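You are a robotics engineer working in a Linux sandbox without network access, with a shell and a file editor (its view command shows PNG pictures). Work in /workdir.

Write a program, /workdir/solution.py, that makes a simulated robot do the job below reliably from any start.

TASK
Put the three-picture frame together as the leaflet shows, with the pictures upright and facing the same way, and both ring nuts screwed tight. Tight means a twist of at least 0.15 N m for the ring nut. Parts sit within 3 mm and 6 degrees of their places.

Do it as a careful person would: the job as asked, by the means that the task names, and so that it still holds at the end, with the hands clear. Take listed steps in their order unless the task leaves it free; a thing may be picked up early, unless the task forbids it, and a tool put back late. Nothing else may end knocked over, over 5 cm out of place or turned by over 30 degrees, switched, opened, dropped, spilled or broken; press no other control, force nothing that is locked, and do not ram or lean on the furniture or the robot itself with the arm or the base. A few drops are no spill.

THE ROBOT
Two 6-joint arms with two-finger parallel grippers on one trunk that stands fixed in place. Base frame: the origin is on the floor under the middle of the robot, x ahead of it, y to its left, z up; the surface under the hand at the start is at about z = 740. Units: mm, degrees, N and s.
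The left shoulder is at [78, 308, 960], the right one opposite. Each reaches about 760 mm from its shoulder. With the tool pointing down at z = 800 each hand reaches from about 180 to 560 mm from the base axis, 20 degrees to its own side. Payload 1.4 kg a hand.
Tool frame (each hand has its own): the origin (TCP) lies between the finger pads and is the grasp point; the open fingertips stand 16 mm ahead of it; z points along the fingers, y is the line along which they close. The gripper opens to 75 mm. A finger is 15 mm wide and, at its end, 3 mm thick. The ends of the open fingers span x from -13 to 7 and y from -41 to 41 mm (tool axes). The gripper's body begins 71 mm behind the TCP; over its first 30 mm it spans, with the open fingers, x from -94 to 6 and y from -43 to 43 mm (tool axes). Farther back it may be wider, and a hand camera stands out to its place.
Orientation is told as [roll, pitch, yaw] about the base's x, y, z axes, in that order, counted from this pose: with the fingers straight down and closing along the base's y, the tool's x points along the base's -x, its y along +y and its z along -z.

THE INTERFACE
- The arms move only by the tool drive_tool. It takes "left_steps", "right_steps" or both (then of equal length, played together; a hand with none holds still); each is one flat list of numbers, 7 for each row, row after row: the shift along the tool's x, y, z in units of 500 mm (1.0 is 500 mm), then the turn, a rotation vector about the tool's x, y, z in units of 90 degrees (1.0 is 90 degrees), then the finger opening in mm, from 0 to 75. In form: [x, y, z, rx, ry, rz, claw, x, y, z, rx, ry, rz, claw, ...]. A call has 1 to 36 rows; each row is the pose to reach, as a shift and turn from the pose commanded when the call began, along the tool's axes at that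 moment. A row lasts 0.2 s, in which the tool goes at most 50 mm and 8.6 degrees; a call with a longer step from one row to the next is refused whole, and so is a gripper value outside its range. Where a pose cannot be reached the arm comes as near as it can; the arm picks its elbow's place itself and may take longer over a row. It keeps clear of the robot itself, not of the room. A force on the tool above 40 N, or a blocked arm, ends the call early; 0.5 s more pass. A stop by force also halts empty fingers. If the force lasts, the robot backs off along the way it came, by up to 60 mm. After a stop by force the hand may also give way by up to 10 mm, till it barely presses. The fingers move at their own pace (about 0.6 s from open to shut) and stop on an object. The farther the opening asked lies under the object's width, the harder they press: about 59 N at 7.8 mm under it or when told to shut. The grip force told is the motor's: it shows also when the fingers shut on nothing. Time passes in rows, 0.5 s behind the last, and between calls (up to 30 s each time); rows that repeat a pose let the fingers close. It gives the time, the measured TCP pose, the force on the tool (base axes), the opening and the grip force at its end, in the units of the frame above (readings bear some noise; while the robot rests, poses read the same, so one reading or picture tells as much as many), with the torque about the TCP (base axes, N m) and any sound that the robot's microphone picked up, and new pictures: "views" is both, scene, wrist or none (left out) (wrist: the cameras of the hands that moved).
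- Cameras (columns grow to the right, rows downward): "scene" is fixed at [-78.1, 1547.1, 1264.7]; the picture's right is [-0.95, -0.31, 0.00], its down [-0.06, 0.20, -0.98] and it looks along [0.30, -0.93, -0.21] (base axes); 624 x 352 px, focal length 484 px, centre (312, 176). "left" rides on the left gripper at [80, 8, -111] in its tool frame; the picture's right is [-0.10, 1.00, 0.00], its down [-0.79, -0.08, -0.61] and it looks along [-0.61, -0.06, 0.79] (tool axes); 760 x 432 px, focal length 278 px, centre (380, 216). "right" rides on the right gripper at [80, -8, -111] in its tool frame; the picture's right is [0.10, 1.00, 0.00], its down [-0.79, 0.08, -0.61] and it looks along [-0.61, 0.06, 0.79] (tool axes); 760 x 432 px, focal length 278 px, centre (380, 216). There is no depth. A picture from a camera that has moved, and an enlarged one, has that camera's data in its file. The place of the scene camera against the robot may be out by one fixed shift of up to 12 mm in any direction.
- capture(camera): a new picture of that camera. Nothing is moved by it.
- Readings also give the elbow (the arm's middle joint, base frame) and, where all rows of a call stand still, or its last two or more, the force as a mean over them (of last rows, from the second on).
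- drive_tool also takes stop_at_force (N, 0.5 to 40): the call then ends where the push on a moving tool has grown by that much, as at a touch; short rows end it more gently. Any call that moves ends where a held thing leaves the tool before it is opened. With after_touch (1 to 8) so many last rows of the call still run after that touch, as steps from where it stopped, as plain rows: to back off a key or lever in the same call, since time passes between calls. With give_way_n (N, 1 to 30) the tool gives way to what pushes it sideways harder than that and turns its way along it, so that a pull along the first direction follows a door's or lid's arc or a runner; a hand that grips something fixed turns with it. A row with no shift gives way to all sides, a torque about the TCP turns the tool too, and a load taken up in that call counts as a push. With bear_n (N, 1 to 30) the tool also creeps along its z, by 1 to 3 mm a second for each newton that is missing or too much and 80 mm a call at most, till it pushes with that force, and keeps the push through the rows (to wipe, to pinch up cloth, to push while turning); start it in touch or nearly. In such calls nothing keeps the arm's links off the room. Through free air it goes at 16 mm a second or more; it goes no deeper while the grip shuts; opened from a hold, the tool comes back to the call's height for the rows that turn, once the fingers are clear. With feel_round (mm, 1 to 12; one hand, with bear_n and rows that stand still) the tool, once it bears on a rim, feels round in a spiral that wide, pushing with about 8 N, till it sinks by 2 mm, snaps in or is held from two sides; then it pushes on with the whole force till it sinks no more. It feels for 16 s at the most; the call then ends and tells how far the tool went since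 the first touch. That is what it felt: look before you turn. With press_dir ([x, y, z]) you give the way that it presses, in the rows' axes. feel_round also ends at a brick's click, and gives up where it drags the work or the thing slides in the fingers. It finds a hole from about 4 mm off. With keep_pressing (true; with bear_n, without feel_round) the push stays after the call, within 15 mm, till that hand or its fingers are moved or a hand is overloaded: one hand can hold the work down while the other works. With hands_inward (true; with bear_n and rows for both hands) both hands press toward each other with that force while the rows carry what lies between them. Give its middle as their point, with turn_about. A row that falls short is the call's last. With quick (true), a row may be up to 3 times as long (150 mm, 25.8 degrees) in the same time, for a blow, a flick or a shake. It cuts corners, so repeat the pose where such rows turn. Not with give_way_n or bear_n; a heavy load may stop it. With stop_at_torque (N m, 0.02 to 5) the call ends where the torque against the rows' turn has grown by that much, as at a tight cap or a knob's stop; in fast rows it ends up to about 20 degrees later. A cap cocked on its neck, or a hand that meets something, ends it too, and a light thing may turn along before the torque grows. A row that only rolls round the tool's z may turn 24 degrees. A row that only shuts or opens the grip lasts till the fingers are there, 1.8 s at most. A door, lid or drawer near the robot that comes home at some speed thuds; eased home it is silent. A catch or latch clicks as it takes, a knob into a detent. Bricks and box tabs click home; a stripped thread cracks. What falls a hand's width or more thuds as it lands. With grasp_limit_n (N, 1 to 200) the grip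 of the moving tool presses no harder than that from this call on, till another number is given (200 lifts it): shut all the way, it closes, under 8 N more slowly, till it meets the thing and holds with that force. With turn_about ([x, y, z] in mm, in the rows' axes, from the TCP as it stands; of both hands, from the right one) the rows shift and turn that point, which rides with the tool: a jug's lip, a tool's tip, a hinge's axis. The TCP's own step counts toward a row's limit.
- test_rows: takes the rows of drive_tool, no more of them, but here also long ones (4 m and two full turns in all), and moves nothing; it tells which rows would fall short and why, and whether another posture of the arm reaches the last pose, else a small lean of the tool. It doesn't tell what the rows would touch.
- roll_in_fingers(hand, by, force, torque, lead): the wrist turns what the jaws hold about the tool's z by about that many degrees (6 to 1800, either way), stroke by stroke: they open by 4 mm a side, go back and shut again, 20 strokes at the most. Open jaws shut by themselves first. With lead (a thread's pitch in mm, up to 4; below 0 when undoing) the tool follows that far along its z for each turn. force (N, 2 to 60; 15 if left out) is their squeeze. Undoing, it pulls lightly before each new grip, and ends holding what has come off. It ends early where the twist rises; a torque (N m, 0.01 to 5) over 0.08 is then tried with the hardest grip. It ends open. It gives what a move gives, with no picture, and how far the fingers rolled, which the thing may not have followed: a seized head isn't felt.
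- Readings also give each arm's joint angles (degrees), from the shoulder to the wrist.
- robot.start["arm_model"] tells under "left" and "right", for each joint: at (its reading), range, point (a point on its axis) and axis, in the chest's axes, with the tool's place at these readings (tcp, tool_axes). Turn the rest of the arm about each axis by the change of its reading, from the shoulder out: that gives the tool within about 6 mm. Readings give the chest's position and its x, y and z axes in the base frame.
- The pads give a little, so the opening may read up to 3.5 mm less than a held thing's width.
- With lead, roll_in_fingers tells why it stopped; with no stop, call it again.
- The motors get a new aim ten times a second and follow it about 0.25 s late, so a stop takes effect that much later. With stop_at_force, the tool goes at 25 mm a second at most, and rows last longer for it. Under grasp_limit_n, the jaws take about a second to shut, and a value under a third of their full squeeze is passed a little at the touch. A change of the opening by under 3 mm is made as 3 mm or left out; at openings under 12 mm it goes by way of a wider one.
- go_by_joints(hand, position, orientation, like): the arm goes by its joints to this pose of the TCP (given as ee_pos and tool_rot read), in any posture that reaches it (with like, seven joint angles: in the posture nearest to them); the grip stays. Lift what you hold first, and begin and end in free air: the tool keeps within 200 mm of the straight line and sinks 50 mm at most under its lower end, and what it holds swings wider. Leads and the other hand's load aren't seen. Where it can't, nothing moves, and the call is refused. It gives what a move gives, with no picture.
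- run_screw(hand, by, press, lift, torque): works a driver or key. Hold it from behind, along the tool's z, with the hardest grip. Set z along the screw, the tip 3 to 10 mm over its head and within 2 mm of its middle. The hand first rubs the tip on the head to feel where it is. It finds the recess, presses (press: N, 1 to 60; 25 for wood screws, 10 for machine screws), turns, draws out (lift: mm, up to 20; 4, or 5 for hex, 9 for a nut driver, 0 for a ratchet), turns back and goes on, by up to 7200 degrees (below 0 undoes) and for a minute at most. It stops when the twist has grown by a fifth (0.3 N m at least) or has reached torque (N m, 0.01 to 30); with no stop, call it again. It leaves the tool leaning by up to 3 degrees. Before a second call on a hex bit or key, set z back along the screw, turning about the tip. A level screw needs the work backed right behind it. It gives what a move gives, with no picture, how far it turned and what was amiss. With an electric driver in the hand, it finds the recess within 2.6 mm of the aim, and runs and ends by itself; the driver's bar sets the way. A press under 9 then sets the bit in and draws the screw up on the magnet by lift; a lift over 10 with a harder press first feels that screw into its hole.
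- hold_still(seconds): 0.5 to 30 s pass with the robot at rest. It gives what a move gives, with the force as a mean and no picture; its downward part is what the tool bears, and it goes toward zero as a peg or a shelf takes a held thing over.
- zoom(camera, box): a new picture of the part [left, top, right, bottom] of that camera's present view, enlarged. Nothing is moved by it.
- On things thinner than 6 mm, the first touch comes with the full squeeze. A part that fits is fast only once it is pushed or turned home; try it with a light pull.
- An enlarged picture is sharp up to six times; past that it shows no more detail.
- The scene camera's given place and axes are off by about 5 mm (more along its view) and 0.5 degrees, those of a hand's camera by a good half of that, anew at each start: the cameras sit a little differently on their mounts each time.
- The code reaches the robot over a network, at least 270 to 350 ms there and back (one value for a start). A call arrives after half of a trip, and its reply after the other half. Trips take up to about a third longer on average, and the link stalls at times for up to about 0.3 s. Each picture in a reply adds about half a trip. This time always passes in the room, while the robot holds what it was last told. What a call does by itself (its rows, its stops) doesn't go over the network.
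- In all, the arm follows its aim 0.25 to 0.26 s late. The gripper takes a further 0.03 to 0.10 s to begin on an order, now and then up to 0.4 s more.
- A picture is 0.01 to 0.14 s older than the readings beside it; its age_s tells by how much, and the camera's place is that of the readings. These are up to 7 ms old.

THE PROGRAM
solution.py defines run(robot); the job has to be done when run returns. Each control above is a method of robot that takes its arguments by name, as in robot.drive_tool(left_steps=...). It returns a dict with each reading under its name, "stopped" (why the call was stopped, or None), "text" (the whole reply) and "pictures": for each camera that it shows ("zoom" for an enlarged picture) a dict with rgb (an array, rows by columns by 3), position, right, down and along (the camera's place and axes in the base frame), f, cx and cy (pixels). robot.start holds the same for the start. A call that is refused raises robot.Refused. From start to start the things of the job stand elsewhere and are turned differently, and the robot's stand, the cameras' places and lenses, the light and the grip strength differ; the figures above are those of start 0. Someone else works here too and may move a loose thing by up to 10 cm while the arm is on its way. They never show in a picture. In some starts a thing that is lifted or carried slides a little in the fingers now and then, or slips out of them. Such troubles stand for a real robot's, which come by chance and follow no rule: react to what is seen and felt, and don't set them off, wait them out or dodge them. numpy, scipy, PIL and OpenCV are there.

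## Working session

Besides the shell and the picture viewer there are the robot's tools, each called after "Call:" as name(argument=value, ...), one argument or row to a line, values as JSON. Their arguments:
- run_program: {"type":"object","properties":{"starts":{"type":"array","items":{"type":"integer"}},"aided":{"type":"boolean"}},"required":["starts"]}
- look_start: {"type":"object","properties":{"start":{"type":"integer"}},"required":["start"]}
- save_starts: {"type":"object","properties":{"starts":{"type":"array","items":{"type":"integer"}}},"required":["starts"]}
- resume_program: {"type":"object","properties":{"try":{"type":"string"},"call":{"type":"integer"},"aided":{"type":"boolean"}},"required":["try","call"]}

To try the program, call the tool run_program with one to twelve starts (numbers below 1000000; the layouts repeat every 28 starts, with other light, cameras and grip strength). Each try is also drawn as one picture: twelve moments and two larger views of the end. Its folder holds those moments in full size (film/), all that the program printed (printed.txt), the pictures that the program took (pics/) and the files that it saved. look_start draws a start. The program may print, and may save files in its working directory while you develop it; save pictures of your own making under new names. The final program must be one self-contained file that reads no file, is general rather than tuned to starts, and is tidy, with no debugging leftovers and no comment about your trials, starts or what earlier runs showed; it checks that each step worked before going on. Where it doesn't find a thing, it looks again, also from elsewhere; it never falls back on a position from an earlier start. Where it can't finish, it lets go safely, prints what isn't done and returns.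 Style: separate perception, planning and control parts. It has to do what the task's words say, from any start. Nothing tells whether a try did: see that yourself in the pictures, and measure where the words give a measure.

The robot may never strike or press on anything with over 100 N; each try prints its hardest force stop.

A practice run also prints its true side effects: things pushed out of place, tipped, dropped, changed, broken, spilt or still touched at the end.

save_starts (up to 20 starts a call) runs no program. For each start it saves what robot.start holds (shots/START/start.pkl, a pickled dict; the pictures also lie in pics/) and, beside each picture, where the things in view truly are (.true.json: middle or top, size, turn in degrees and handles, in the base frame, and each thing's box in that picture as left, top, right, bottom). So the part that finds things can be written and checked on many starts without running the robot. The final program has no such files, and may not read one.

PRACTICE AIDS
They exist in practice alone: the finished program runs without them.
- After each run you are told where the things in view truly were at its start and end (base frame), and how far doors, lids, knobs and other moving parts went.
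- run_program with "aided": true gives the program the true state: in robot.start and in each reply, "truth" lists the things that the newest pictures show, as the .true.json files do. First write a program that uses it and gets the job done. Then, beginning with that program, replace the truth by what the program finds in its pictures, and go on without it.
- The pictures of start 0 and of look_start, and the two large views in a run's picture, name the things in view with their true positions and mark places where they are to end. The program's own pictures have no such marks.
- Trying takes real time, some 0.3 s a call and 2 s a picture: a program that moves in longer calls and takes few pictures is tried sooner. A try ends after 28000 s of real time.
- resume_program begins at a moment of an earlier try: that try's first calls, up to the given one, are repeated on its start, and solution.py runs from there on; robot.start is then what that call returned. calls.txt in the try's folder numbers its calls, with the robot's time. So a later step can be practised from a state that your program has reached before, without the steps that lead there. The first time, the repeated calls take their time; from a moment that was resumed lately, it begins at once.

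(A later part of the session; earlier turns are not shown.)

```bash
cd /workdir && ls && cat mk.sh && wc -l src/*.py solution.py && ls runs | tail -20
```

```text
blob.sh
dev
dump.py
k0.py
lib0.py
mk.sh
mont.py
nt
pics
runs
shots
solution.py
src
src_030
src_033
src_034
src_035
src_037
start0
t.py
view
#!/bin/bash
# ./mk.sh            -> the final single file (logging lines stripped)
# ./mk.sh dev files  -> development build
python3 - "$@" <<'P'
import sys, glob, re
parts = [open(f).read().strip('\n') for f in sorted(glob.glob('/workdir/src/p[0-9]*.py'))]
text = '\n\n\n'.join(parts) + '\n'
if len(sys.argv) > 1:
    text += ''.join(open(f).read() for f in ['/workdir/src/dev_base.py'] + sys.argv[1:])
else:
    text = ''.join(l for l in text.splitlines(True) if not re.match(r'\s*(note\(|note_discovery\(|report\(|step_done\(|SCORE\[)', l))
open('/workdir/solution.py', 'w').write(text)
P
cd /workdir && python3 -c "import solution"
    35 src/dev_base.py
     1 src/dev_blob.py
    19 src/dev_collect.py
    10 src/dev_full.py
    20 src/dev_ik.py
    18 src/dev_j.py
    11 src/dev_nut.py
    43 src/dev_post.py
     2 src/dev_posts.py
    16 src/dev_probe.py
     6 src/dev_prof.py
    11 src/dev_resume.py
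     8 src/dev_survey.py
    79 src/dev_truth.py
    55 src/off.py
   231 src/p10_geom.py
   263 src/p20_fit.py
   162 src/p30_parts.py
   114 src/p40_spot.py
   226 src/p50_map.py
   223 src/p60_plan.py
    72 src/p61_grips.py
   161 src/p70_ctrl.py
   233 src/p80_skills.py
   151 src/p85_survey.py
   428 src/p90_job.py
     8 src/p99_run.py
  2400 solution.py
  5006 total
036_start16
036_start18
036_start19
036_start3
037_start29
037_start31
037_start40
037_start42
037_start43
037_start44
037_start46
037_start47
038_start56
038_start58
038_start60
038_start62
038_start63
038_start67
038_start69
038_start73
```

Call:
run_program(
  starts=[91,95,35,39,33,36,37,38],
  aided=true,
)

```text
start 91: the program ran to its end; ended at 1798 s after 942 calls; force stops 0; side effects: none; picture: runs/039_start91/film.png
truly, at the start (base frame, mm): grooved post middle [400.0, 240.0, 788.0], turned -90.0 degrees; grooved post middle [400.0, 150.0, 788.0], turned -90.0 degrees; grooved post middle [470.0, 240.0, 788.0], turned -90.0 degrees; grooved post middle [470.0, 150.0, 788.0], turned -90.0 degrees; small flower picture middle [512.0, -500.0, 780.0], turned -90.0 degrees; small elephant picture middle [412.0, -500.0, 780.0], turned -90.0 degrees; small fish picture middle [612.0, -499.0, 780.0], turned -90.0 degrees; head rail middle [511.0, -402.0, 753.0], turned 0.0 degrees; ring nut middle [570.0, 240.0, 763.0], turned -90.0 degrees; ring nut middle [664.0, 75.0, 746.0], turned -66.0 degrees; small picture tray middle [512.0, -464.0, 749.0], turned -90.0 degrees; frame post tray middle [500.0, 190.0, 748.0], turned -90.0 degrees
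truly, at the end (base frame, mm): grooved post middle [516.0, -8.0, 810.0], turned -90.0 degrees; grooved post middle [515.0, -170.0, 810.0], turned -90.0 degrees; grooved post middle [516.0, -89.0, 810.0], turned -90.0 degrees; grooved post middle [515.0, -251.0, 810.0], turned -90.0 degrees; small flower picture middle [516.0, -49.0, 812.0], turned -90.0 degrees; small elephant picture middle [516.0, -129.0, 812.0], turned -90.0 degrees; small fish picture middle [515.0, -210.0, 812.0], turned -90.0 degrees; head rail middle [515.0, -130.0, 856.0], turned 90.0 degrees; ring nut middle [515.0, -271.0, 882.0], turned 99.0 degrees; ring nut middle [516.0, 11.0, 882.0], turned 17.0 degrees; small picture tray middle [512.0, -464.0, 749.0], turned -90.0 degrees; frame post tray middle [500.0, 190.0, 748.0], turned -90.0 degrees
Trouble: the ring nut is not in the fingers.
The frame is put together.

start 95: the program ran to its end; ended at 1621 s after 840 calls; force stops 0; side effects: none; picture: runs/039_start95/film.png
truly, at the start (base frame, mm): grooved post middle [404.0, 319.0, 788.0], turned -89.0 degrees; grooved post middle [406.0, 229.0, 788.0], turned -89.0 degrees; grooved post middle [474.0, 321.0, 788.0], turned -89.0 degrees; grooved post middle [476.0, 231.0, 788.0], turned -89.0 degrees; small flower picture middle [480.0, -391.0, 780.0], turned -84.0 degrees; small elephant picture middle [380.0, -401.0, 780.0], turned -84.0 degrees; small fish picture middle [579.0, -382.0, 780.0], turned -84.0 degrees; head rail middle [470.0, -294.0, 753.0], turned 6.0 degrees; ring nut middle [653.0, 322.0, 752.0], turned 19.0 degrees; ring nut middle [576.0, 233.0, 763.0], turned -89.0 degrees; small picture tray middle [476.0, -356.0, 749.0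], turned -84.0 degrees; frame post tray middle [505.0, 272.0, 748.0], turned -89.0 degrees
truly, at the end (base frame, mm): grooved post middle [515.0, 91.0, 810.0], turned -90.0 degrees; grooved post middle [514.0, -152.0, 810.0], turned 90.0 degrees; grooved post middle [515.0, 10.0, 810.0], turned -90.0 degrees; grooved post middle [515.0, -71.0, 810.0], turned -90.0 degrees; small flower picture middle [516.0, 50.0, 812.0], turned -90.0 degrees; small elephant picture middle [515.0, -31.0, 812.0], turned -90.0 degrees; small fish picture middle [515.0, -111.0, 812.0], turned -91.0 degrees; head rail middle [515.0, -30.0, 856.0], turned 90.0 degrees; ring nut middle [515.0, 111.0, 882.0], turned 24.0 degrees; ring nut middle [515.0, -171.0, 882.0], turned 96.0 degrees; small picture tray middle [476.0, -356.0, 749.0], turned -84.0 degrees; frame post tray middle [505.0, 272.0, 748.0], turned -89.0 degrees
The frame is put together.

start 35: the program ran to its end; ended at 1866 s after 982 calls; force stops 0; side effects: none; picture: runs/039_start35/film.png
truly, at the start (base frame, mm): grooved post middle [400.0, 240.0, 788.0], turned -90.0 degrees; grooved post middle [400.0, 150.0, 788.0], turned -90.0 degrees; grooved post middle [470.0, 240.0, 788.0], turned -90.0 degrees; grooved post middle [470.0, 150.0, 788.0], turned -90.0 degrees; small flower picture middle [512.0, -500.0, 780.0], turned -90.0 degrees; small elephant picture middle [412.0, -500.0, 780.0], turned -90.0 degrees; small fish picture middle [612.0, -499.0, 780.0], turned -90.0 degrees; head rail middle [511.0, -402.0, 753.0], turned 0.0 degrees; ring nut middle [570.0, 240.0, 763.0], turned -90.0 degrees; ring nut middle [664.0, 75.0, 746.0], turned -66.0 degrees; small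 picture tray middle [512.0, -464.0, 749.0], turned -90.0 degrees; frame post tray middle [500.0, 190.0, 748.0], turned -90.0 degrees
truly, at the end (base frame, mm): grooved post middle [516.0, 4.0, 819.0], turned -90.0 degrees; grooved post middle [515.0, -158.0, 814.0], turned -90.0 degrees; grooved post middle [515.0, -77.0, 817.0], turned -90.0 degrees; grooved post middle [515.0, -239.0, 811.0], turned -90.0 degrees; small flower picture middle [516.0, -37.0, 820.0], turned -91.0 degrees; small elephant picture middle [515.0, -118.0, 817.0], turned -90.0 degrees; small fish picture middle [515.0, -199.0, 814.0], turned -90.0 degrees; head rail middle [515.0, -119.0, 861.0], turned 90.0 degrees; ring nut middle [515.0, -260.0, 884.0], turned 109.0 degrees; ring nut middle [515.0, 21.0, 897.0], turned 33.0 degrees; small picture tray middle [512.0, -464.0, 749.0], turned -90.0 degrees; frame post tray middle [500.0, 191.0, 748.0], turned -90.0 degrees
Trouble: the ring nut is not seen where it should be.
Trouble: the ring nut is not seen where it should be.
Trouble: the right arm was stopped: stopped in row 4 (right hand): the held thing left the tool; the commanded pose is now the measured one.
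Trouble: no ring nut is to be seen.
Trouble: no ring nut is to be seen.
Trouble: no ring nut is to be seen.
Trouble: no ring nut is to be seen.
Not done: putting on the left ring nut; tightening the left ring nut; tightening the right ring nut.

start 39: the program ran to its end; ended at 1573 s after 797 calls; force stops 0; side effects: none; picture: runs/039_start39/film.png
truly, at the start (base frame, mm): grooved post middle [404.0, 319.0, 788.0], turned -89.0 degrees; grooved post middle [406.0, 229.0, 788.0], turned -89.0 degrees; grooved post middle [474.0, 321.0, 788.0], turned -89.0 degrees; grooved post middle [476.0, 231.0, 788.0], turned -89.0 degrees; small flower picture middle [479.0, -392.0, 780.0], turned -84.0 degrees; small elephant picture middle [380.0, -401.0, 780.0], turned -84.0 degrees; small fish picture middle [579.0, -382.0, 780.0], turned -84.0 degrees; head rail middle [470.0, -294.0, 753.0], turned 6.0 degrees; ring nut middle [653.0, 322.0, 752.0], turned 19.0 degrees; ring nut middle [576.0, 233.0, 763.0], turned -89.0 degrees; small picture tray middle [476.0, -356.0, 749.0], turned -84.0 degrees; frame post tray middle [505.0, 271.0, 748.0], turned -89.0 degrees
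truly, at the end (base frame, mm): grooved post middle [515.0, 91.0, 810.0], turned -90.0 degrees; grooved post middle [515.0, -151.0, 810.0], turned 90.0 degrees; grooved post middle [515.0, 11.0, 810.0], turned -90.0 degrees; grooved post middle [515.0, -70.0, 810.0], turned -90.0 degrees; small flower picture middle [515.0, 51.0, 812.0], turned -90.0 degrees; small elephant picture middle [515.0, -30.0, 812.0], turned -91.0 degrees; small fish picture middle [515.0, -111.0, 812.0], turned -90.0 degrees; head rail middle [515.0, -30.0, 856.0], turned 90.0 degrees; ring nut middle [515.0, 111.0, 882.0], turned 32.0 degrees; ring nut middle [515.0, -171.0, 882.0], turned -111.0 degrees; small picture tray middle [476.0, -356.0, 749.0], turned -84.0 degrees; frame post tray middle [505.0, 271.0, 748.0], turned -89.0 degrees
The frame is put together.

start 33: the program ran to its end; ended at 1498 s after 803 calls; force stops 0; side effects: none; picture: runs/039_start33/film.png
truly, at the start (base frame, mm): grooved post middle [345.0, 340.0, 788.0], turned -96.0 degrees; grooved post middle [336.0, 250.0, 788.0], turned -96.0 degrees; grooved post middle [415.0, 332.0, 788.0], turned -96.0 degrees; grooved post middle [405.0, 243.0, 788.0], turned -96.0 degrees; small flower picture middle [447.0, -385.0, 780.0], turned -92.0 degrees; small elephant picture middle [347.0, -382.0, 780.0], turned -92.0 degrees; small fish picture middle [547.0, -388.0, 780.0], turned -92.0 degrees; head rail middle [450.0, -287.0, 753.0], turned -2.0 degrees; ring nut middle [539.0, 260.0, 751.0], turned -100.0 degrees; ring nut middle [590.0, 293.0, 754.0], turned 64.0 degrees; foot rail middle [465.0, -30.0, 815.0], turned -90.0 degrees; frame holder middle [465.0, -30.0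, 753.0], turned -90.0 degrees; small picture tray middle [448.0, -349.0, 749.0], turned -92.0 degrees; frame post tray middle [439.0, 279.0, 748.0], turned -96.0 degrees
truly, at the end (base frame, mm): grooved post middle [465.0, 91.0, 810.0], turned 90.0 degrees; grooved post middle [465.0, -71.0, 810.0], turned 90.0 degrees; grooved post middle [465.0, 10.0, 810.0], turned -90.0 degrees; grooved post middle [466.0, -152.0, 810.0], turned 89.0 degrees; small flower picture middle [465.0, 51.0, 812.0], turned -90.0 degrees; small elephant picture middle [465.0, -30.0, 812.0], turned -90.0 degrees; small fish picture middle [465.0, -112.0, 812.0], turned -90.0 degrees; head rail middle [466.0, -30.0, 856.0], turned 90.0 degrees; ring nut middle [465.0, -139.0, 870.0], turned 145.0 degrees; ring nut middle [590.0, 293.0, 754.0], turned 64.0 degrees; small picture tray middle [448.0, -349.0, 749.0], turned -92.0 degrees; frame post tray middle [439.0, 279.0, 748.0], turned -96.0 degrees
Trouble: the left arm was stopped: stopped in row 23 (left hand): the held thing left the tool; the commanded pose is now the measured one.
Trouble: the ring nut is not where it was.
Trouble: the ring nut is not where it was.
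Trouble: the ring nut is not where it was.
Trouble: the ring nut is not where it was.
Trouble: the ring nut is not where it was.
Trouble: the ring nut is not where it was.
Not done: putting on the right ring nut; running down the right ring nut; putting on the left ring nut; tightening the left ring nut; tightening the right ring nut.

start 36: the program ran to its end; ended at 1850 s after 918 calls; force stops 0; side effects: none; picture: runs/039_start36/film.png
truly, at the start (base frame, mm): grooved post middle [324.0, 297.0, 788.0], turned -92.0 degrees; grooved post middle [320.0, 207.0, 788.0], turned -92.0 degrees; grooved post middle [394.0, 294.0, 788.0], turned -92.0 degrees; grooved post middle [390.0, 204.0, 788.0], turned -92.0 degrees; small flower picture middle [420.0, -431.0, 780.0], turned -92.0 degrees; small elephant picture middle [320.0, -427.0, 780.0], turned -92.0 degrees; small fish picture middle [520.0, -435.0, 780.0], turned -92.0 degrees; head rail middle [424.0, -333.0, 753.0], turned -2.0 degrees; ring nut middle [518.0, 157.0, 751.0], turned -115.0 degrees; ring nut middle [651.0, 279.0, 746.0], turned 24.0 degrees; foot rail middle [465.0, -80.0, 815.0], turned -90.0 degrees; frame holder middle [465.0, -80.0, 753.0], turned -90.0 degrees; frame post tray middle [422.0, 243.0, 748.0], turned -92.0 degrees; small picture tray middle [422.0, -395.0, 749.0], turned -92.0 degrees; picture frame leaflet middle [728.0, -89.0, 873.0], turned -84.0 degrees
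truly, at the end (base frame, mm): grooved post middle [465.0, 42.0, 810.0], turned -90.0 degrees; grooved post middle [465.0, -120.0, 810.0], turned 90.0 degrees; grooved post middle [466.0, -39.0, 810.0], turned -90.0 degrees; grooved post middle [465.0, -201.0, 810.0], turned -90.0 degrees; small flower picture middle [465.0, 1.0, 812.0], turned -89.0 degrees; small elephant picture middle [465.0, -79.0, 812.0], turned -90.0 degrees; small fish picture middle [465.0, -160.0, 812.0], turned -90.0 degrees; head rail middle [465.0, -80.0, 856.0], turned 90.0 degrees; ring nut middle [465.0, -220.0, 882.0], turned -43.0 degrees; ring nut middle [465.0, 62.0, 882.0], turned 30.0 degrees; small picture tray middle [422.0, -395.0, 749.0], turned -92.0 degrees; frame post tray middle [422.0, 243.0, 748.0], turned -92.0 degrees
Trouble: the ring nut is not in the fingers.
The frame is put together.

start 37: the program ran to its end; ended at 1867 s after 976 calls; force stops 0; side effects: none; picture: runs/039_start37/film.png
truly, at the start (base frame, mm): grooved post middle [322.0, 388.0, 788.0], turned -93.0 degrees; grooved post middle [317.0, 298.0, 788.0], turned -93.0 degrees; grooved post middle [392.0, 384.0, 788.0], turned -93.0 degrees; grooved post middle [387.0, 294.0, 788.0], turned -93.0 degrees; small flower picture middle [387.0, -388.0, 780.0], turned -86.0 degrees; small elephant picture middle [288.0, -396.0, 780.0], turned -86.0 degrees; small fish picture middle [487.0, -380.0, 780.0], turned -86.0 degrees; head rail middle [380.0, -290.0, 753.0], turned 4.0 degrees; ring nut middle [551.0, 328.0, 751.0], turned 168.0 degrees; ring nut middle [576.0, 135.0, 746.0], turned 167.0 degrees; small picture tray middle [385.0, -352.0, 749.0],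 turned -86.0 degrees; frame post tray middle [419.0, 332.0, 748.0], turned -93.0 degrees
truly, at the end (base frame, mm): grooved post middle [414.0, -151.0, 810.0], turned 90.0 degrees; grooved post middle [415.0, 92.0, 810.0], turned 90.0 degrees; grooved post middle [415.0, -70.0, 810.0], turned 90.0 degrees; grooved post middle [415.0, 11.0, 810.0], turned -90.0 degrees; small flower picture middle [415.0, 52.0, 812.0], turned -90.0 degrees; small elephant picture middle [415.0, -29.0, 812.0], turned -90.0 degrees; small fish picture middle [414.0, -110.0, 812.0], turned -90.0 degrees; head rail middle [415.0, -30.0, 856.0], turned 90.0 degrees; ring nut middle [415.0, -171.0, 882.0], turned 69.0 degrees; ring nut middle [416.0, 111.0, 882.0], turned -64.0 degrees; small picture tray middle [385.0, -352.0, 749.0], turned -86.0 degrees; frame post tray middle [419.0, 332.0, 748.0], turned -93.0 degrees
The frame is put together.

start 38: the program ran to its end; ended at 1603 s after 833 calls; force stops 0; side effects: none; picture: runs/039_start38/film.png
truly, at the start (base frame, mm): grooved post middle [351.0, 401.0, 788.0], turned -89.0 degrees; grooved post middle [352.0, 311.0, 788.0], turned -89.0 degrees; grooved post middle [421.0, 402.0, 788.0], turned -89.0 degrees; grooved post middle [422.0, 312.0, 788.0], turned -89.0 degrees; small flower picture middle [438.0, -348.0, 780.0], turned -87.0 degrees; small elephant picture middle [338.0, -352.0, 780.0], turned -87.0 degrees; small fish picture middle [538.0, -343.0, 780.0], turned -87.0 degrees; head rail middle [434.0, -250.0, 753.0], turned 3.0 degrees; ring nut middle [562.0, 218.0, 746.0], turned -179.0 degrees; ring nut middle [539.0, 367.0, 751.0], turned -123.0 degrees; small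 picture tray middle [437.0, -312.0, 749.0], turned -87.0 degrees; frame post tray middle [452.0, 353.0, 748.0], turned -89.0 degrees
truly, at the end (base frame, mm): grooved post middle [465.0, -101.0, 810.0], turned 90.0 degrees; grooved post middle [466.0, 142.0, 810.0], turned 90.0 degrees; grooved post middle [465.0, -20.0, 810.0], turned -90.0 degrees; grooved post middle [465.0, 61.0, 810.0], turned -90.0 degrees; small flower picture middle [466.0, 101.0, 812.0], turned -90.0 degrees; small elephant picture middle [466.0, 21.0, 812.0], turned -90.0 degrees; small fish picture middle [465.0, -61.0, 812.0], turned -90.0 degrees; head rail middle [465.0, 21.0, 856.0], turned 90.0 degrees; ring nut middle [465.0, 162.0, 882.0], turned 16.0 degrees; ring nut middle [465.0, -120.0, 882.0], turned -10.0 degrees; frame post tray middle [452.0, 353.0, 748.0], turned -89.0 degrees; small picture tray middle [437.0, -312.0, 749.0], turned -87.0 degrees
The frame is put together.
```

```bash
cd /workdir && cat src/p90_job.py src/p99_run.py
```

```text
# ======================================================================================================================
# The job
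# ======================================================================================================================

PICTURE_PLACES = {"flower": 81.1, "elephant": 0.0, "fish": -81.1}
HOLDER_PLAY = spread(0.35, 0.5, 0.05, 0.03, 0.2, 0.1)
TURNING_FORCE = 30
TIGHT_READING = 0.45


class Assembly(Surveyor):
    """The steps of the leaflet."""

    def __init__(self, robot):
        super().__init__(robot)
        self.foot, self.holder, self.standing, self.nuts, self.pictures = None, None, {}, {}, dict(PICTURE_PLACES)

    def steps(self):
        """What is to be done, in order. The first nut waits just over the head rail, so that it does not lever the
        rail's other end up."""
        return [("finding the parts", self.take_stock),
                *[(f"post {k + 1}", partial(self.set_post, SOCKETS[socket])) for k, socket in enumerate((1, 0, 2, 3))],
                *[(f"picture {k + 1}", self.set_card) for k in range(3)],
                ("the head rail", self.set_head),
                ("putting on the right ring nut", partial(self.set_nut, -ROD)),
                ("running down the right ring nut", partial(self.screw, -ROD, False)),
                ("putting on the left ring nut", partial(self.set_nut, ROD)),
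                ("tightening the left ring nut", partial(self.screw, ROD, True)),
                ("tightening the right ring nut", partial(self.screw, -ROD, True))]

    def attempt(self, step):
        """Does a step, and starts it again after trouble; tells whether it was done."""
        for count in range(7):
            try:
                if count:
                    self.recover(keep=count % 2)
                step()
                return True
            except (Trouble, ValueError) as trouble:
                print(f"Trouble: {trouble}.")
                note('TROUBLE c%d' % CALLS[0], trouble)
        return False

    def recover(self, keep):
        """Brings the hands clear and the map up to date. With `keep`, what is still in the fingers stays there."""
        thing = self.held()
        if thing and thing.carrier.opening < SHUT:
            self.world.remove(thing)
            thing = None
        for hand in sorted(self.hands, key=lambda hand: len(self.planner.load(hand))):
            if not thing or thing.carrier is not hand:
                self.arms[hand].set_jaws(np.clip(hand.opening + 15, 40, WIDEST) if self.arms[hand].jaws < 20 else self.arms[hand].jaws, grasp_limit_n=200)
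            self.arms[hand].centre /= 2
            self.world.jolted(hand)
            self.draw_clear(hand)
        if thing:
            self.park(self.other(thing.carrier))
        if thing and (keep or self.caught(thing)):
            return self.check_hold(thing)
        if thing:
            self.put_away(thing)
        for hand in self.hands:
            self.park(hand)
            self.world.distrust(hand)
        if self.foot:
            self.survey()

    def put_away(self, thing):
        """Puts a held thing down on a free spot, or else where it was taken."""
        spots = self.spots(thing, LYING if tilt_of(self.home) > 45 else np.eye(4)) if thing.kind in (POST, NUT) else []
        self.put_down(thing, self.planner.easiest(thing, self.move.grip, [self.home, *spots], 0), self.move.grip.opening)

    def leave(self):
        """Lets go of everything and takes the hands out of the way."""
        for _ in range(2):
            try:
                thing = self.held()
                for hand in self.hands:
                    if self.arms[hand].jaws < 20 and not (thing and thing.carrier is hand):
                        self.arms[hand].set_jaws(60)
                    self.draw_clear(hand)
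                if thing and self.caught(thing):
                    self.let_go(thing, self.move.grip.opening)
                elif thing:
                    self.put_away(thing)
                for hand in self.hands:
                    self.park(hand)
                return
            except Trouble as trouble:
                print(f"Trouble: {trouble}.")

    def part(self, kind):
        """The loose things of a kind; only the one in the fingers if there is one."""
        things = self.loose(kind)
        if not things:
            raise Trouble(f"no {kind.name} is to be seen")
        return [thing for thing in things if thing.carrier] or things

    def take_stock(self):
        for hand in self.hands:
            self.park(hand)
            self.calibrate(hand)
        self.survey()
        if not self.every(FOOT):
            raise Trouble("the foot rail is not to be seen")
        foot = self.every(FOOT)[0]
        for hand in self.hands:
            for slant in (0.7, 0.1):
                side = SENSE[hand.side]
                self.go(hand, self.planner.viewpoint(hand, foot.pose[:3, 3] - (0, 60 * side, 0), 260, (0.5, slant * side, -1)))
                self.eyes[hand].fit(self.eyes[hand].shoot(), foot)
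            self.park(hand)
        self.foot, self.holder = foot, self.every(HOLDER)[0]
        self.world.hand_over(self.holder, None)
        self.world.put(foot, np.eye(4), HOLDER_PLAY, self.holder)
        report(self)

    def spots(self, thing, rest=np.eye(4)):
        """Free places, near the holder and in the trays, where a thing may be put down to take it anew."""
        places = [self.foot.pose @ shift(x, y, TABLE - RAIL_TOP) for x, y in ((-105, -70), (-105, 0), (-105, 70), (110, 0))]
        places += [tray.pose @ shift(x, y, 5) for tray in self.every(TRAY) if tray.pose[1, 3] > 0 for x, y in ((20, 5), (110, 5))]
        along, step = (range(-140, 141, 35), 180) if thing.kind is HEAD else ((0,), 45)
        free = self.planner.clearance(stack(places), lattice(0, along, 36, 32), [thing]) > 0
        return [place @ turn(2, yaw) @ rest for place in stack(places)[free] for yaw in range(0, 360, step)]

    def bumped(self, hand):
        """After a touch on the frame, which has some play in its holder."""
        self.world.jolted(hand)
        self.world.put(self.foot, np.eye(4), HOLDER_PLAY, self.holder)

    def watch(self, thing, frames, others, sights=()):
        """Sets up two views of the place on the frame where a held thing is to go in: the holding hand's and one
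        across it, or else the free hand's along two sights. Returns a function that looks from them."""
        hand, watcher = thing.carrier, self.other(thing.carrier)
        frames = [apply(self.foot.pose, corners_of(box)) for box in frames]
        point, lookouts = np.mean(frames, (0, 1)), [] if sights else [Lookout(hand, None)]
        across = unit(np.cross(point - hand.camera[:3, 3], EZ))
        for wanted in sights or [np.array([across, -across]) - 0.4 * EZ]:
            for room in (18, 45):
                with suppress(Trouble):
                    joints = self.planner.viewpoint(watcher, frames, 270 if sights else 230, wanted, room)
                    self.go(watcher, joints)
                    lookouts.append(Lookout(watcher, joints))
                    note('  view', unit(point - hand.camera[:3, 3]), point - watcher.camera[:3, 3], 'q', hand.joints)
                    break
            shot = self.eyes[watcher].shoot()
            for body in others:
                self.eyes[watcher].fit(shot, body)
        shot = self.eyes[hand].shoot()
        for body in others:
            self.eyes[hand].fit(shot, body)
        return partial(self.check_hold, thing, *others, lookouts=lookouts, frames=frames)

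    def release(self, thing, place, opening, *others, doubt=spread(0.8, 0.8, 2.5, 0.7, 0.7, 3)):
        """Lets go of a part and checks, from elsewhere if need be, that it has settled at its place on the frame."""
        hand, middle = thing.carrier, apply(self.foot.pose @ place, thing.kind.middle)
        self.let_go(thing, opening, self.foot)
        for wanted in (None, (1, 0.5, -0.7), (1, -0.5, -0.7), (1, 0, -0.3)):
            if wanted:
                self.park(self.other(hand))
                self.go(hand, self.planner.viewpoint(hand, middle, 240, wanted, 35))
                self.eyes[hand].fit(self.eyes[hand].shoot(), self.foot)
            self.world.put(thing, place, doubt, self.foot)
            if self.look(hand, thing, self.foot, *others):
                miss = offset(place, thing.place)
                if np.linalg.norm(miss[:3]) < 3 and (np.abs(miss[3:]).max() < 4 or thing.kind is NUT):
                    return
        self.world.remove(thing)
        raise Trouble(f"the {thing.kind.name} has not settled in its place")

    def set_post(self, y):
        """Tips a post so that a corner dips into the socket, slides that into the socket's corner, and rights it."""
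        foot, outer = self.foot, abs(y) > 100
        grips = post_grips(outer)
        hovering = stack([np.eye(4), shift(z=20) @ turn(1, -6), shift(z=20) @ turn(1, 6)])
        seats = [foot.pose @ shift(0, y, -SOCKET_DEPTH) @ hovering @ turn(2, yaw) for yaw in (0, 180)]
        loose = self.part(POST)
        costs = [self.planner.next_move(post, grips, seats, (), self.shunned).cost for post in loose]
        post = loose[np.argmin(np.minimum(costs, 2) + [np.linalg.norm(post.pose[:3, 3] - seats[0][0, :3, 3]) / 1000 for post in loose])]
        move = self.fetch(post, grips, seats, self.spots(post))
        hand, facing = move.hand, turn(2, 0 if (inv(foot.pose) @ move.place)[0, 0] > 0 else 180)
        seat = shift(0, y, -SOCKET_DEPTH) @ facing
        side = -np.sign(y) if outer else SENSE[hand.side]
        corner = np.array([10, 9 * side, 0])

        def tipped(dx, dy, height, tilt=6):
            return shift(dx, y + side * dy, height) @ pose(corner) @ turn(1, tilt) @ turn(0, -side * tilt) @ pose(-corner) @ facing

        def press(*stroke):
            self.lower(post, foot, [tipped(*step) for step in stroke], apply(facing, corner))
            note('    corner', stroke[-1], corner_at(), offset(foot.pose @ seat, post.pose)[3:], np.array(LOG[-1]['F']))

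        def corner_at():
            return (apply(inv(foot.pose) @ post.pose @ facing, corner) - corner - (0, y, 0)) * (1, side, 1)

        self.carry(post, foot.pose @ shift(z=28) @ tipped(-3, -3, 0))
        look = self.watch(post, [((-12, y - 25, -10), (12, y + 25, 75))], [foot])
        for _ in range(5):
            self.peck(post, foot, tipped(-3, -3, 0), apply(facing, [corner]), look, (1.3, 1.3), 4)
            push = np.full(2, 2.0)
            for _ in range(3):
                press((*push, corner_at()[2] - 2.5))
                if corner_at()[2] < -3.5 or corner_at()[:2].max() > 3.5 or corner_at()[:2].min() > -0.3:
                    break
                push += 3 * (corner_at()[:2] < -0.3)
            if corner_at()[:2].max() < 3.5:
                press((*push, -8, 3))
                press((*push / 2, -12, 0), (0, 0, -13, 0))
            self.bumped(hand)
            look()
            note('  seen', offset(foot.pose @ seat, post.pose))
            if offset(foot.pose @ seat, post.pose)[2] < 3.5:
                break
            self.arms[hand].glide(shift(z=22) @ hand.pose, pace=8, learn=0)
        else:
            raise Trouble("the post does not go into its socket")
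        self.release(post, seat, 29 if outer and move.grip.width < 19 else move.grip.opening)
        note('POST', y, offset(foot.pose @ seat, post.pose), truth_of('grooved post', post.pose[:3, 3] + (0, 0, 43)))
        self.world.put(post, seat, spread(0.25, 0.25, 0.1, 0.1, 0.1, 1.0), foot)
        self.standing[y] = post

    def sway(self, post):
        """Posts stand loosely in their sockets; one that is touched may lean."""
        upright = next(shift(0, y, -SOCKET_DEPTH) for y, other in self.standing.items() if other is post)
        self.world.put(post, upright @ turn(2, 0 if post.place[0, 0] > 0 else 180), spread(0.25, 0.25, 0.1, 2.5, 2.5, 1.0), self.foot)

    def set_card(self):
        """Leads the nearest picture into the grooves where the leaflet has it, and lets it slide home."""
        card = min(self.part(CARD), key=lambda card: card.pose[0, 3])
        name = min(self.pictures, key=lambda name: abs(wrap(card.hue - ART_HUES[name])))
        foot, top, y = self.foot, POST_HEIGHT - SOCKET_DEPTH, self.pictures[name]
        posts = [self.standing[s] for s in SOCKETS if abs(s - y) < 45]
        move = self.fetch(card, card_grips(), [foot.pose @ shift(0, y, np.array([top - 22, top + 12]))])
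        corners = np.array([(0, -35, 0), (0, 35, 0)], float)

        def in_grooves(depth):
            for post in posts:
                self.sway(post)
            look()
            gaps = []
            for post in posts:
                edge = apply(inv(post.pose) @ card.pose, [(0, 35 * np.sign(post.place[1, 3] - y), z) for z in (0, 70)])
                gaps.append(edge[0] + (edge[1] - edge[0]) * (POST_HEIGHT - edge[0, 2]) / (edge[1, 2] - edge[0, 2]))
                gaps[-1][2] = edge[0, 2] - POST_HEIGHT
            note('  grooves', *gaps, *[offset(foot.pose, p.pose @ turn(2, 0 if p.place[0, 0] > 0 else 180))[3:5] for p in posts])
            return np.all(np.abs(gaps)[:, :2] < (2.5, 8.2)) and np.max(np.array(gaps)[:, 2]) < -depth

        self.carry(card, foot.pose @ shift(0, y, top + 24))
        look = self.watch(card, [((-10, y - 50, top - 30), (10, y + 50, top + 70))], [foot, *posts])
        for tries in range(8):
            look()
            a, b = (apply(inv(foot.pose) @ post.pose, (0, 0, POST_HEIGHT)) for post in posts)
            mouth = shift(*(a + b)[:2] / 2, top) @ turn(2, np.degrees(np.arctan2(a[0] - b[0], b[1] - a[1])))
            note('  mouth', a, b)
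            self.peck(card, foot, mouth, corners, look, (0.5, 0.4), 4.5, tries)
            if in_grooves(1.0):
                self.lower(card, foot, [shift(0, y, top - 19)])
                if in_grooves(8.0):
                    break
            self.lower(card, foot, [shift(0, y, top + 20)], pace=8)
        else:
            raise Trouble("the picture does not go into the grooves")
        note('card in', offset(foot.pose @ shift(0, y, 0), card.pose))
        for post in posts:
            self.sway(post)
        self.release(card, shift(0, y, 0), move.grip.opening, *posts)
        del self.pictures[name]
        note('CARD', y, offset(foot.pose @ shift(0, y, 0), card.pose), *[offset(foot.pose, p.pose @ turn(2, 0 if p.place[0, 0] > 0 else 180))[3:5] for p in posts])

    def set_head(self):
        foot, head = self.foot, self.part(HEAD)[0]
        move = self.fetch(head, head_grips(), [foot.pose @ shift(z=np.array([70, 120])) @ turn(2, yaw) for yaw in (0, 180)], self.spots(head))
        hand, facing = move.hand, turn(2, 0 if (inv(foot.pose) @ move.place)[0, 0] > 0 else 180)
        side, holes = -SENSE[hand.side], np.array([(0, -ROD, 0), (0, ROD, 0)])

        def heights():
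            self.bumped(hand)
            look()
            note('  ends', *(apply(inv(foot.pose) @ head.pose @ facing, holes) - holes))
            return apply(inv(foot.pose) @ head.pose, holes)[:, 2]

        self.carry(head, foot.pose @ shift(z=ROD_TOP + 25) @ facing)
        self.check_hold(head)
        look = self.watch(head, [((-17, y - 25, 0), (17, y + 25, 125)) for y in (-125, 125)], [foot],
                          [(1, 0.7 * side, -0.5), (-0.35, side, -0.6)])
        self.world.loosen(head, spread(0, 12, 0, 0, 0, 0))
        look()
        for tries in range(8):
            self.peck(head, foot, shift(z=ROD_TOP) @ facing, holes, look, (0.9, 0.7), 9, tries)
            top = heights().max()
            if top < ROD_TOP - 1.7:
                break
            self.lower(head, foot, [shift(z=ROD_TOP + 20) @ facing], pace=8)
        else:
            raise Trouble("the head rail does not go onto the rods")
        for level, stroke in ((89, (92, 82)), (HEAD_SEAT + 1.7, (82, 65))):
            for dx, dy in ((0, 0), (-2, 0), (2, 0), (0, 3), (0, -3), (-2, 3), (-2, -3), (2, 3), (2, -3)):
                if top > level:
                    self.lower(head, foot, [shift(dx, dy, z) @ facing for z in stroke])
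                    top = heights().max()
            if top > level:
                raise Trouble("the head rail does not go down onto the posts")
        self.release(head, shift(z=HEAD_SEAT) @ facing, move.grip.opening)
        note('  ends after', *(apply(inv(foot.pose) @ head.pose @ facing, holes) - holes))
        self.world.put(head, shift(z=HEAD_SEAT) @ facing, spread(0.6, 0.6, 0.15, 0.04, 0.3, 0.2), foot)

    def set_nut(self, y):
        """Slips a nut over the tip of a rod, as far as the thread, where it stays by itself."""
        foot, top = self.foot, shift(0, y, ROD_TOP)
        goals = [foot.pose @ top @ shift(z=np.array([-5, 12])) @ turn(2, yaw) for yaw in range(0, 360, 20)]
        nut = min(self.part(NUT), key=lambda nut: nut.pose[0, 3])
        if nut.carrier is None:
            nut = self.inspect(nut)
        lying = tilt_of(nut.pose) > 45
        grips, spots = (lying_nut_grips(), self.spots(nut, LYING)) if lying else (standing_nut_grips(), self.spots(nut))
        if lying and nut.carrier is None and self.planner.next_move(nut, grips, goals, spots, self.shunned).cost > 2.2:
            self.drag(nut, grips)
            nut = self.inspect(nut)
        move = self.fetch(nut, grips, goals, spots)
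        hand, mouth = move.hand, top @ turn(2, yaw_of(inv(foot.pose) @ move.place))

        def sunk():
            self.bumped(hand)
            look()
            note('  nut at', offset(foot.pose @ mouth, nut.pose))
            miss = (inv(foot.pose @ top) @ nut.pose)[:3, 3]
            return np.hypot(*miss[:2]), -miss[2]

        self.carry(nut, foot.pose @ shift(z=25) @ mouth)
        look = self.watch(nut, [((-12, y - 18, 55), (12, y + 18, 140))], [foot, *self.every(HEAD)])
        for tries in range(8):
            rate = self.peck(nut, foot, mouth, np.zeros((1, 3)), look, (0.6, 0.6), 5, tries)
            aside, depth = sunk()
            for _ in range(3):
                if depth < 3.8 and aside < 1 + 0.6 * depth:
                    self.arms[hand].dip(3.5 * rate)
                    aside, depth = sunk()
            if aside < 3.5 and depth > 3.0:
                break
            self.lower(nut, foot, [shift(z=16) @ mouth])
        else:
            raise Trouble("the ring nut does not go onto the rod")
        perch = shift(0, y, THREAD_START) @ turn(2, yaw_of(inv(foot.pose) @ nut.pose))
        self.release(nut, perch, move.grip.opening, *self.every(HEAD), doubt=spread(0.2, 0.2, 1, 2, 2, 10))
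        self.nuts[y] = nut
        note('NUT ON', nut.place[:3, 3], truth_of('ring nut', nut.pose[:3, 3]))

    def best_swing(self, nut):
        """The hand, the grip and the yaws, clockwise, of the longest easy stroke about a nut's axis."""
        axis, yaws, options = pose(nut.pose[:3, 3]), np.arange(270.0, -271, -5), []
        for hand, lean in itertools.product(self.hands, (10, 15, 20, 25, 30, 35)):
            tools = shift(z=np.array([3.0, -8]))[:, None] @ axis @ turn(2, yaws) @ turning_grip(0, lean).tool
            easy = yaws[strain(hand.joints_for(tools)).max(0) < 0.4]
            for run in np.split(easy, np.flatnonzero(np.diff(easy) < -5) + 1):
                options.append((min(len(run) * 5, 185) - 2.5 * lean, hand, turning_grip(0, lean), run[max(0, len(run) - 37) // 2:][:37]))
        return max(options, key=lambda option: option[0])[1:]

    def screw(self, y, tighten):
        """Runs a nut down stroke by stroke, till it is just over the head rail or, with `tighten`, till it is tight."""
        foot, nut = self.foot, self.nuts[y]
        hand, grip, yaws = self.best_swing(nut)
        arm, eye = self.arms[hand], self.eyes[hand]
        note('swing', hand.side, yaws[0], yaws[-1], 180 - tilt_of(grip.tool))

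        def tools(yaws):
            return foot.pose @ shift(0, y, nut.place[2, 3]) @ turn(2, yaws) @ grip.tool

        def swing(yaws, learn=0.0):
            return arm.follow(hand.joints_for(tools(yaws)), learn)[hand.side + "_moment"][2]

        def look(turned=0.0):
            shot = eye.shoot(apply(foot.pose, lattice((-12, 12), (y - 20, y + 20), (70, 130))))
            for body in (foot, *self.every(HEAD)):
                eye.fit(shot, body)
            place, supports = shift(0, y, nut.place[2, 3] + turned * THREAD_PITCH / 360) @ turn(2, yaw_of(nut.place) + turned), {}
            for slip, give in itertools.product((0, 45, -45, 90), (0.4, 2.0)):
                if max(supports.values(), default=0) < 0.7:
                    self.world.put(nut, place @ turn(2, slip), spread(0.25, 0.25, give, 0.7, 0.7, 18), foot)
                    fit = eye.trial(shot, nut)
                    supports[slip, give] = fit.support * fit.found
            slip, give = max(supports, key=supports.get)
            self.world.put(nut, place @ turn(2, slip), spread(0.25, 0.25, give, 0.7, 0.7, 18), foot)
            if not eye.fit(shot, nut).found:
                raise Trouble("the ring nut is not seen on its rod")
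            note('  nut z %.2f' % nut.place[2, 3], 'slip %.0f' % yaw_of(inv(place) @ nut.place), len(supports), truth_of('ring nut', nut.pose[:3, 3]), truth_of('head rail', nut.pose[:3, 3]))
            return wrap(yaw_of(inv(place) @ nut.place), 180)

        def stroke(free):
            """Turns the nut through the first `free` yaws, and to tighten it on by small steps.
            Returns the number of yaws gone through and the highest twist read."""
            done, twist = 1, 0.0
            arm.set_jaws(0, grasp_limit_n=200 if tighten and free < len(yaws) else TURNING_FORCE)
            while done < (len(yaws) if tighten else free) and twist < TIGHT_READING and hand.opening > 12:
                try:
                    twist = max(twist, swing(yaws[done:max(free, done + 2)]))
                    done = min(max(free, done + 2), len(yaws))
                    note('    twist', yaws[done - 1], twist, hand.opening)
                except Trouble:
                    done = max(np.abs(hand.joints_for(tools(yaws), loosely=True) - hand.joints).max(1).argmin(), done) + 1
            arm.set_jaws(grip.opening)
            self.bumped(hand)
            return done, twist

        self.park(self.other(hand))
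        arm.set_jaws(grip.opening, 1)
        middle = len(yaws) // 2
        self.go(hand, hand.joints_for(tools(yaws[middle]) @ shift(z=-45)))
        for back in (15, 0):
            look()
            arm.glide(tools(yaws[middle]) @ shift(z=-back), learn=0.7)
        swing(yaws[middle::-1], 0.4)
        look()
        done = 1
        for _ in range(45):
            free = np.count_nonzero(yaws >= yaws[0] - (nut.place[2, 3] - HEAD_TOP - 0.8) / THREAD_PITCH * 360)
            if free < 8 and not tighten:
                break
            if done > 1:
                swing(yaws[done - 1::-1], 0.4)
            done, twist = stroke(free)
            slip = look(yaws[done - 1] - yaws[0])
            if nut.place[2, 3] < HEAD_TOP + 1.5 and (twist >= TIGHT_READING or twist >= 0.75 * TIGHT_READING and abs(slip) > 25):
                break
        else:
            raise Trouble("the ring nut does not run down its rod")
        swing(np.linspace(yaws[done - 1], yaws[middle], abs(done - 1 - middle) + 1))
        arm.glide(tools(yaws[middle]) @ shift(z=-45), pace=10, learn=0)
        arm.set_jaws(grip.opening, 1, grasp_limit_n=200)
def run(robot):
    job = Assembly(robot)
    steps = job.steps()
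    while steps and job.attempt(steps[0][1]):
        step_done(job, steps[0][0])
        steps.pop(0)
    job.leave()
    print("Not done: " + "; ".join(name for name, _ in steps) + "." if steps else "The frame is put together.")
```

```bash
cd /workdir; cat nt; W=170 ./nt 039_start35 | awk '/DONE the head rail/{f=1} f' | grep -v '^ *D v' | head -150
```

```text
#!/bin/bash
for d in "$@"; do echo "== $d"; grep -v '^  v.*\] sd' runs/$d/notes.txt | cut -c1-${W:-130}; done
```

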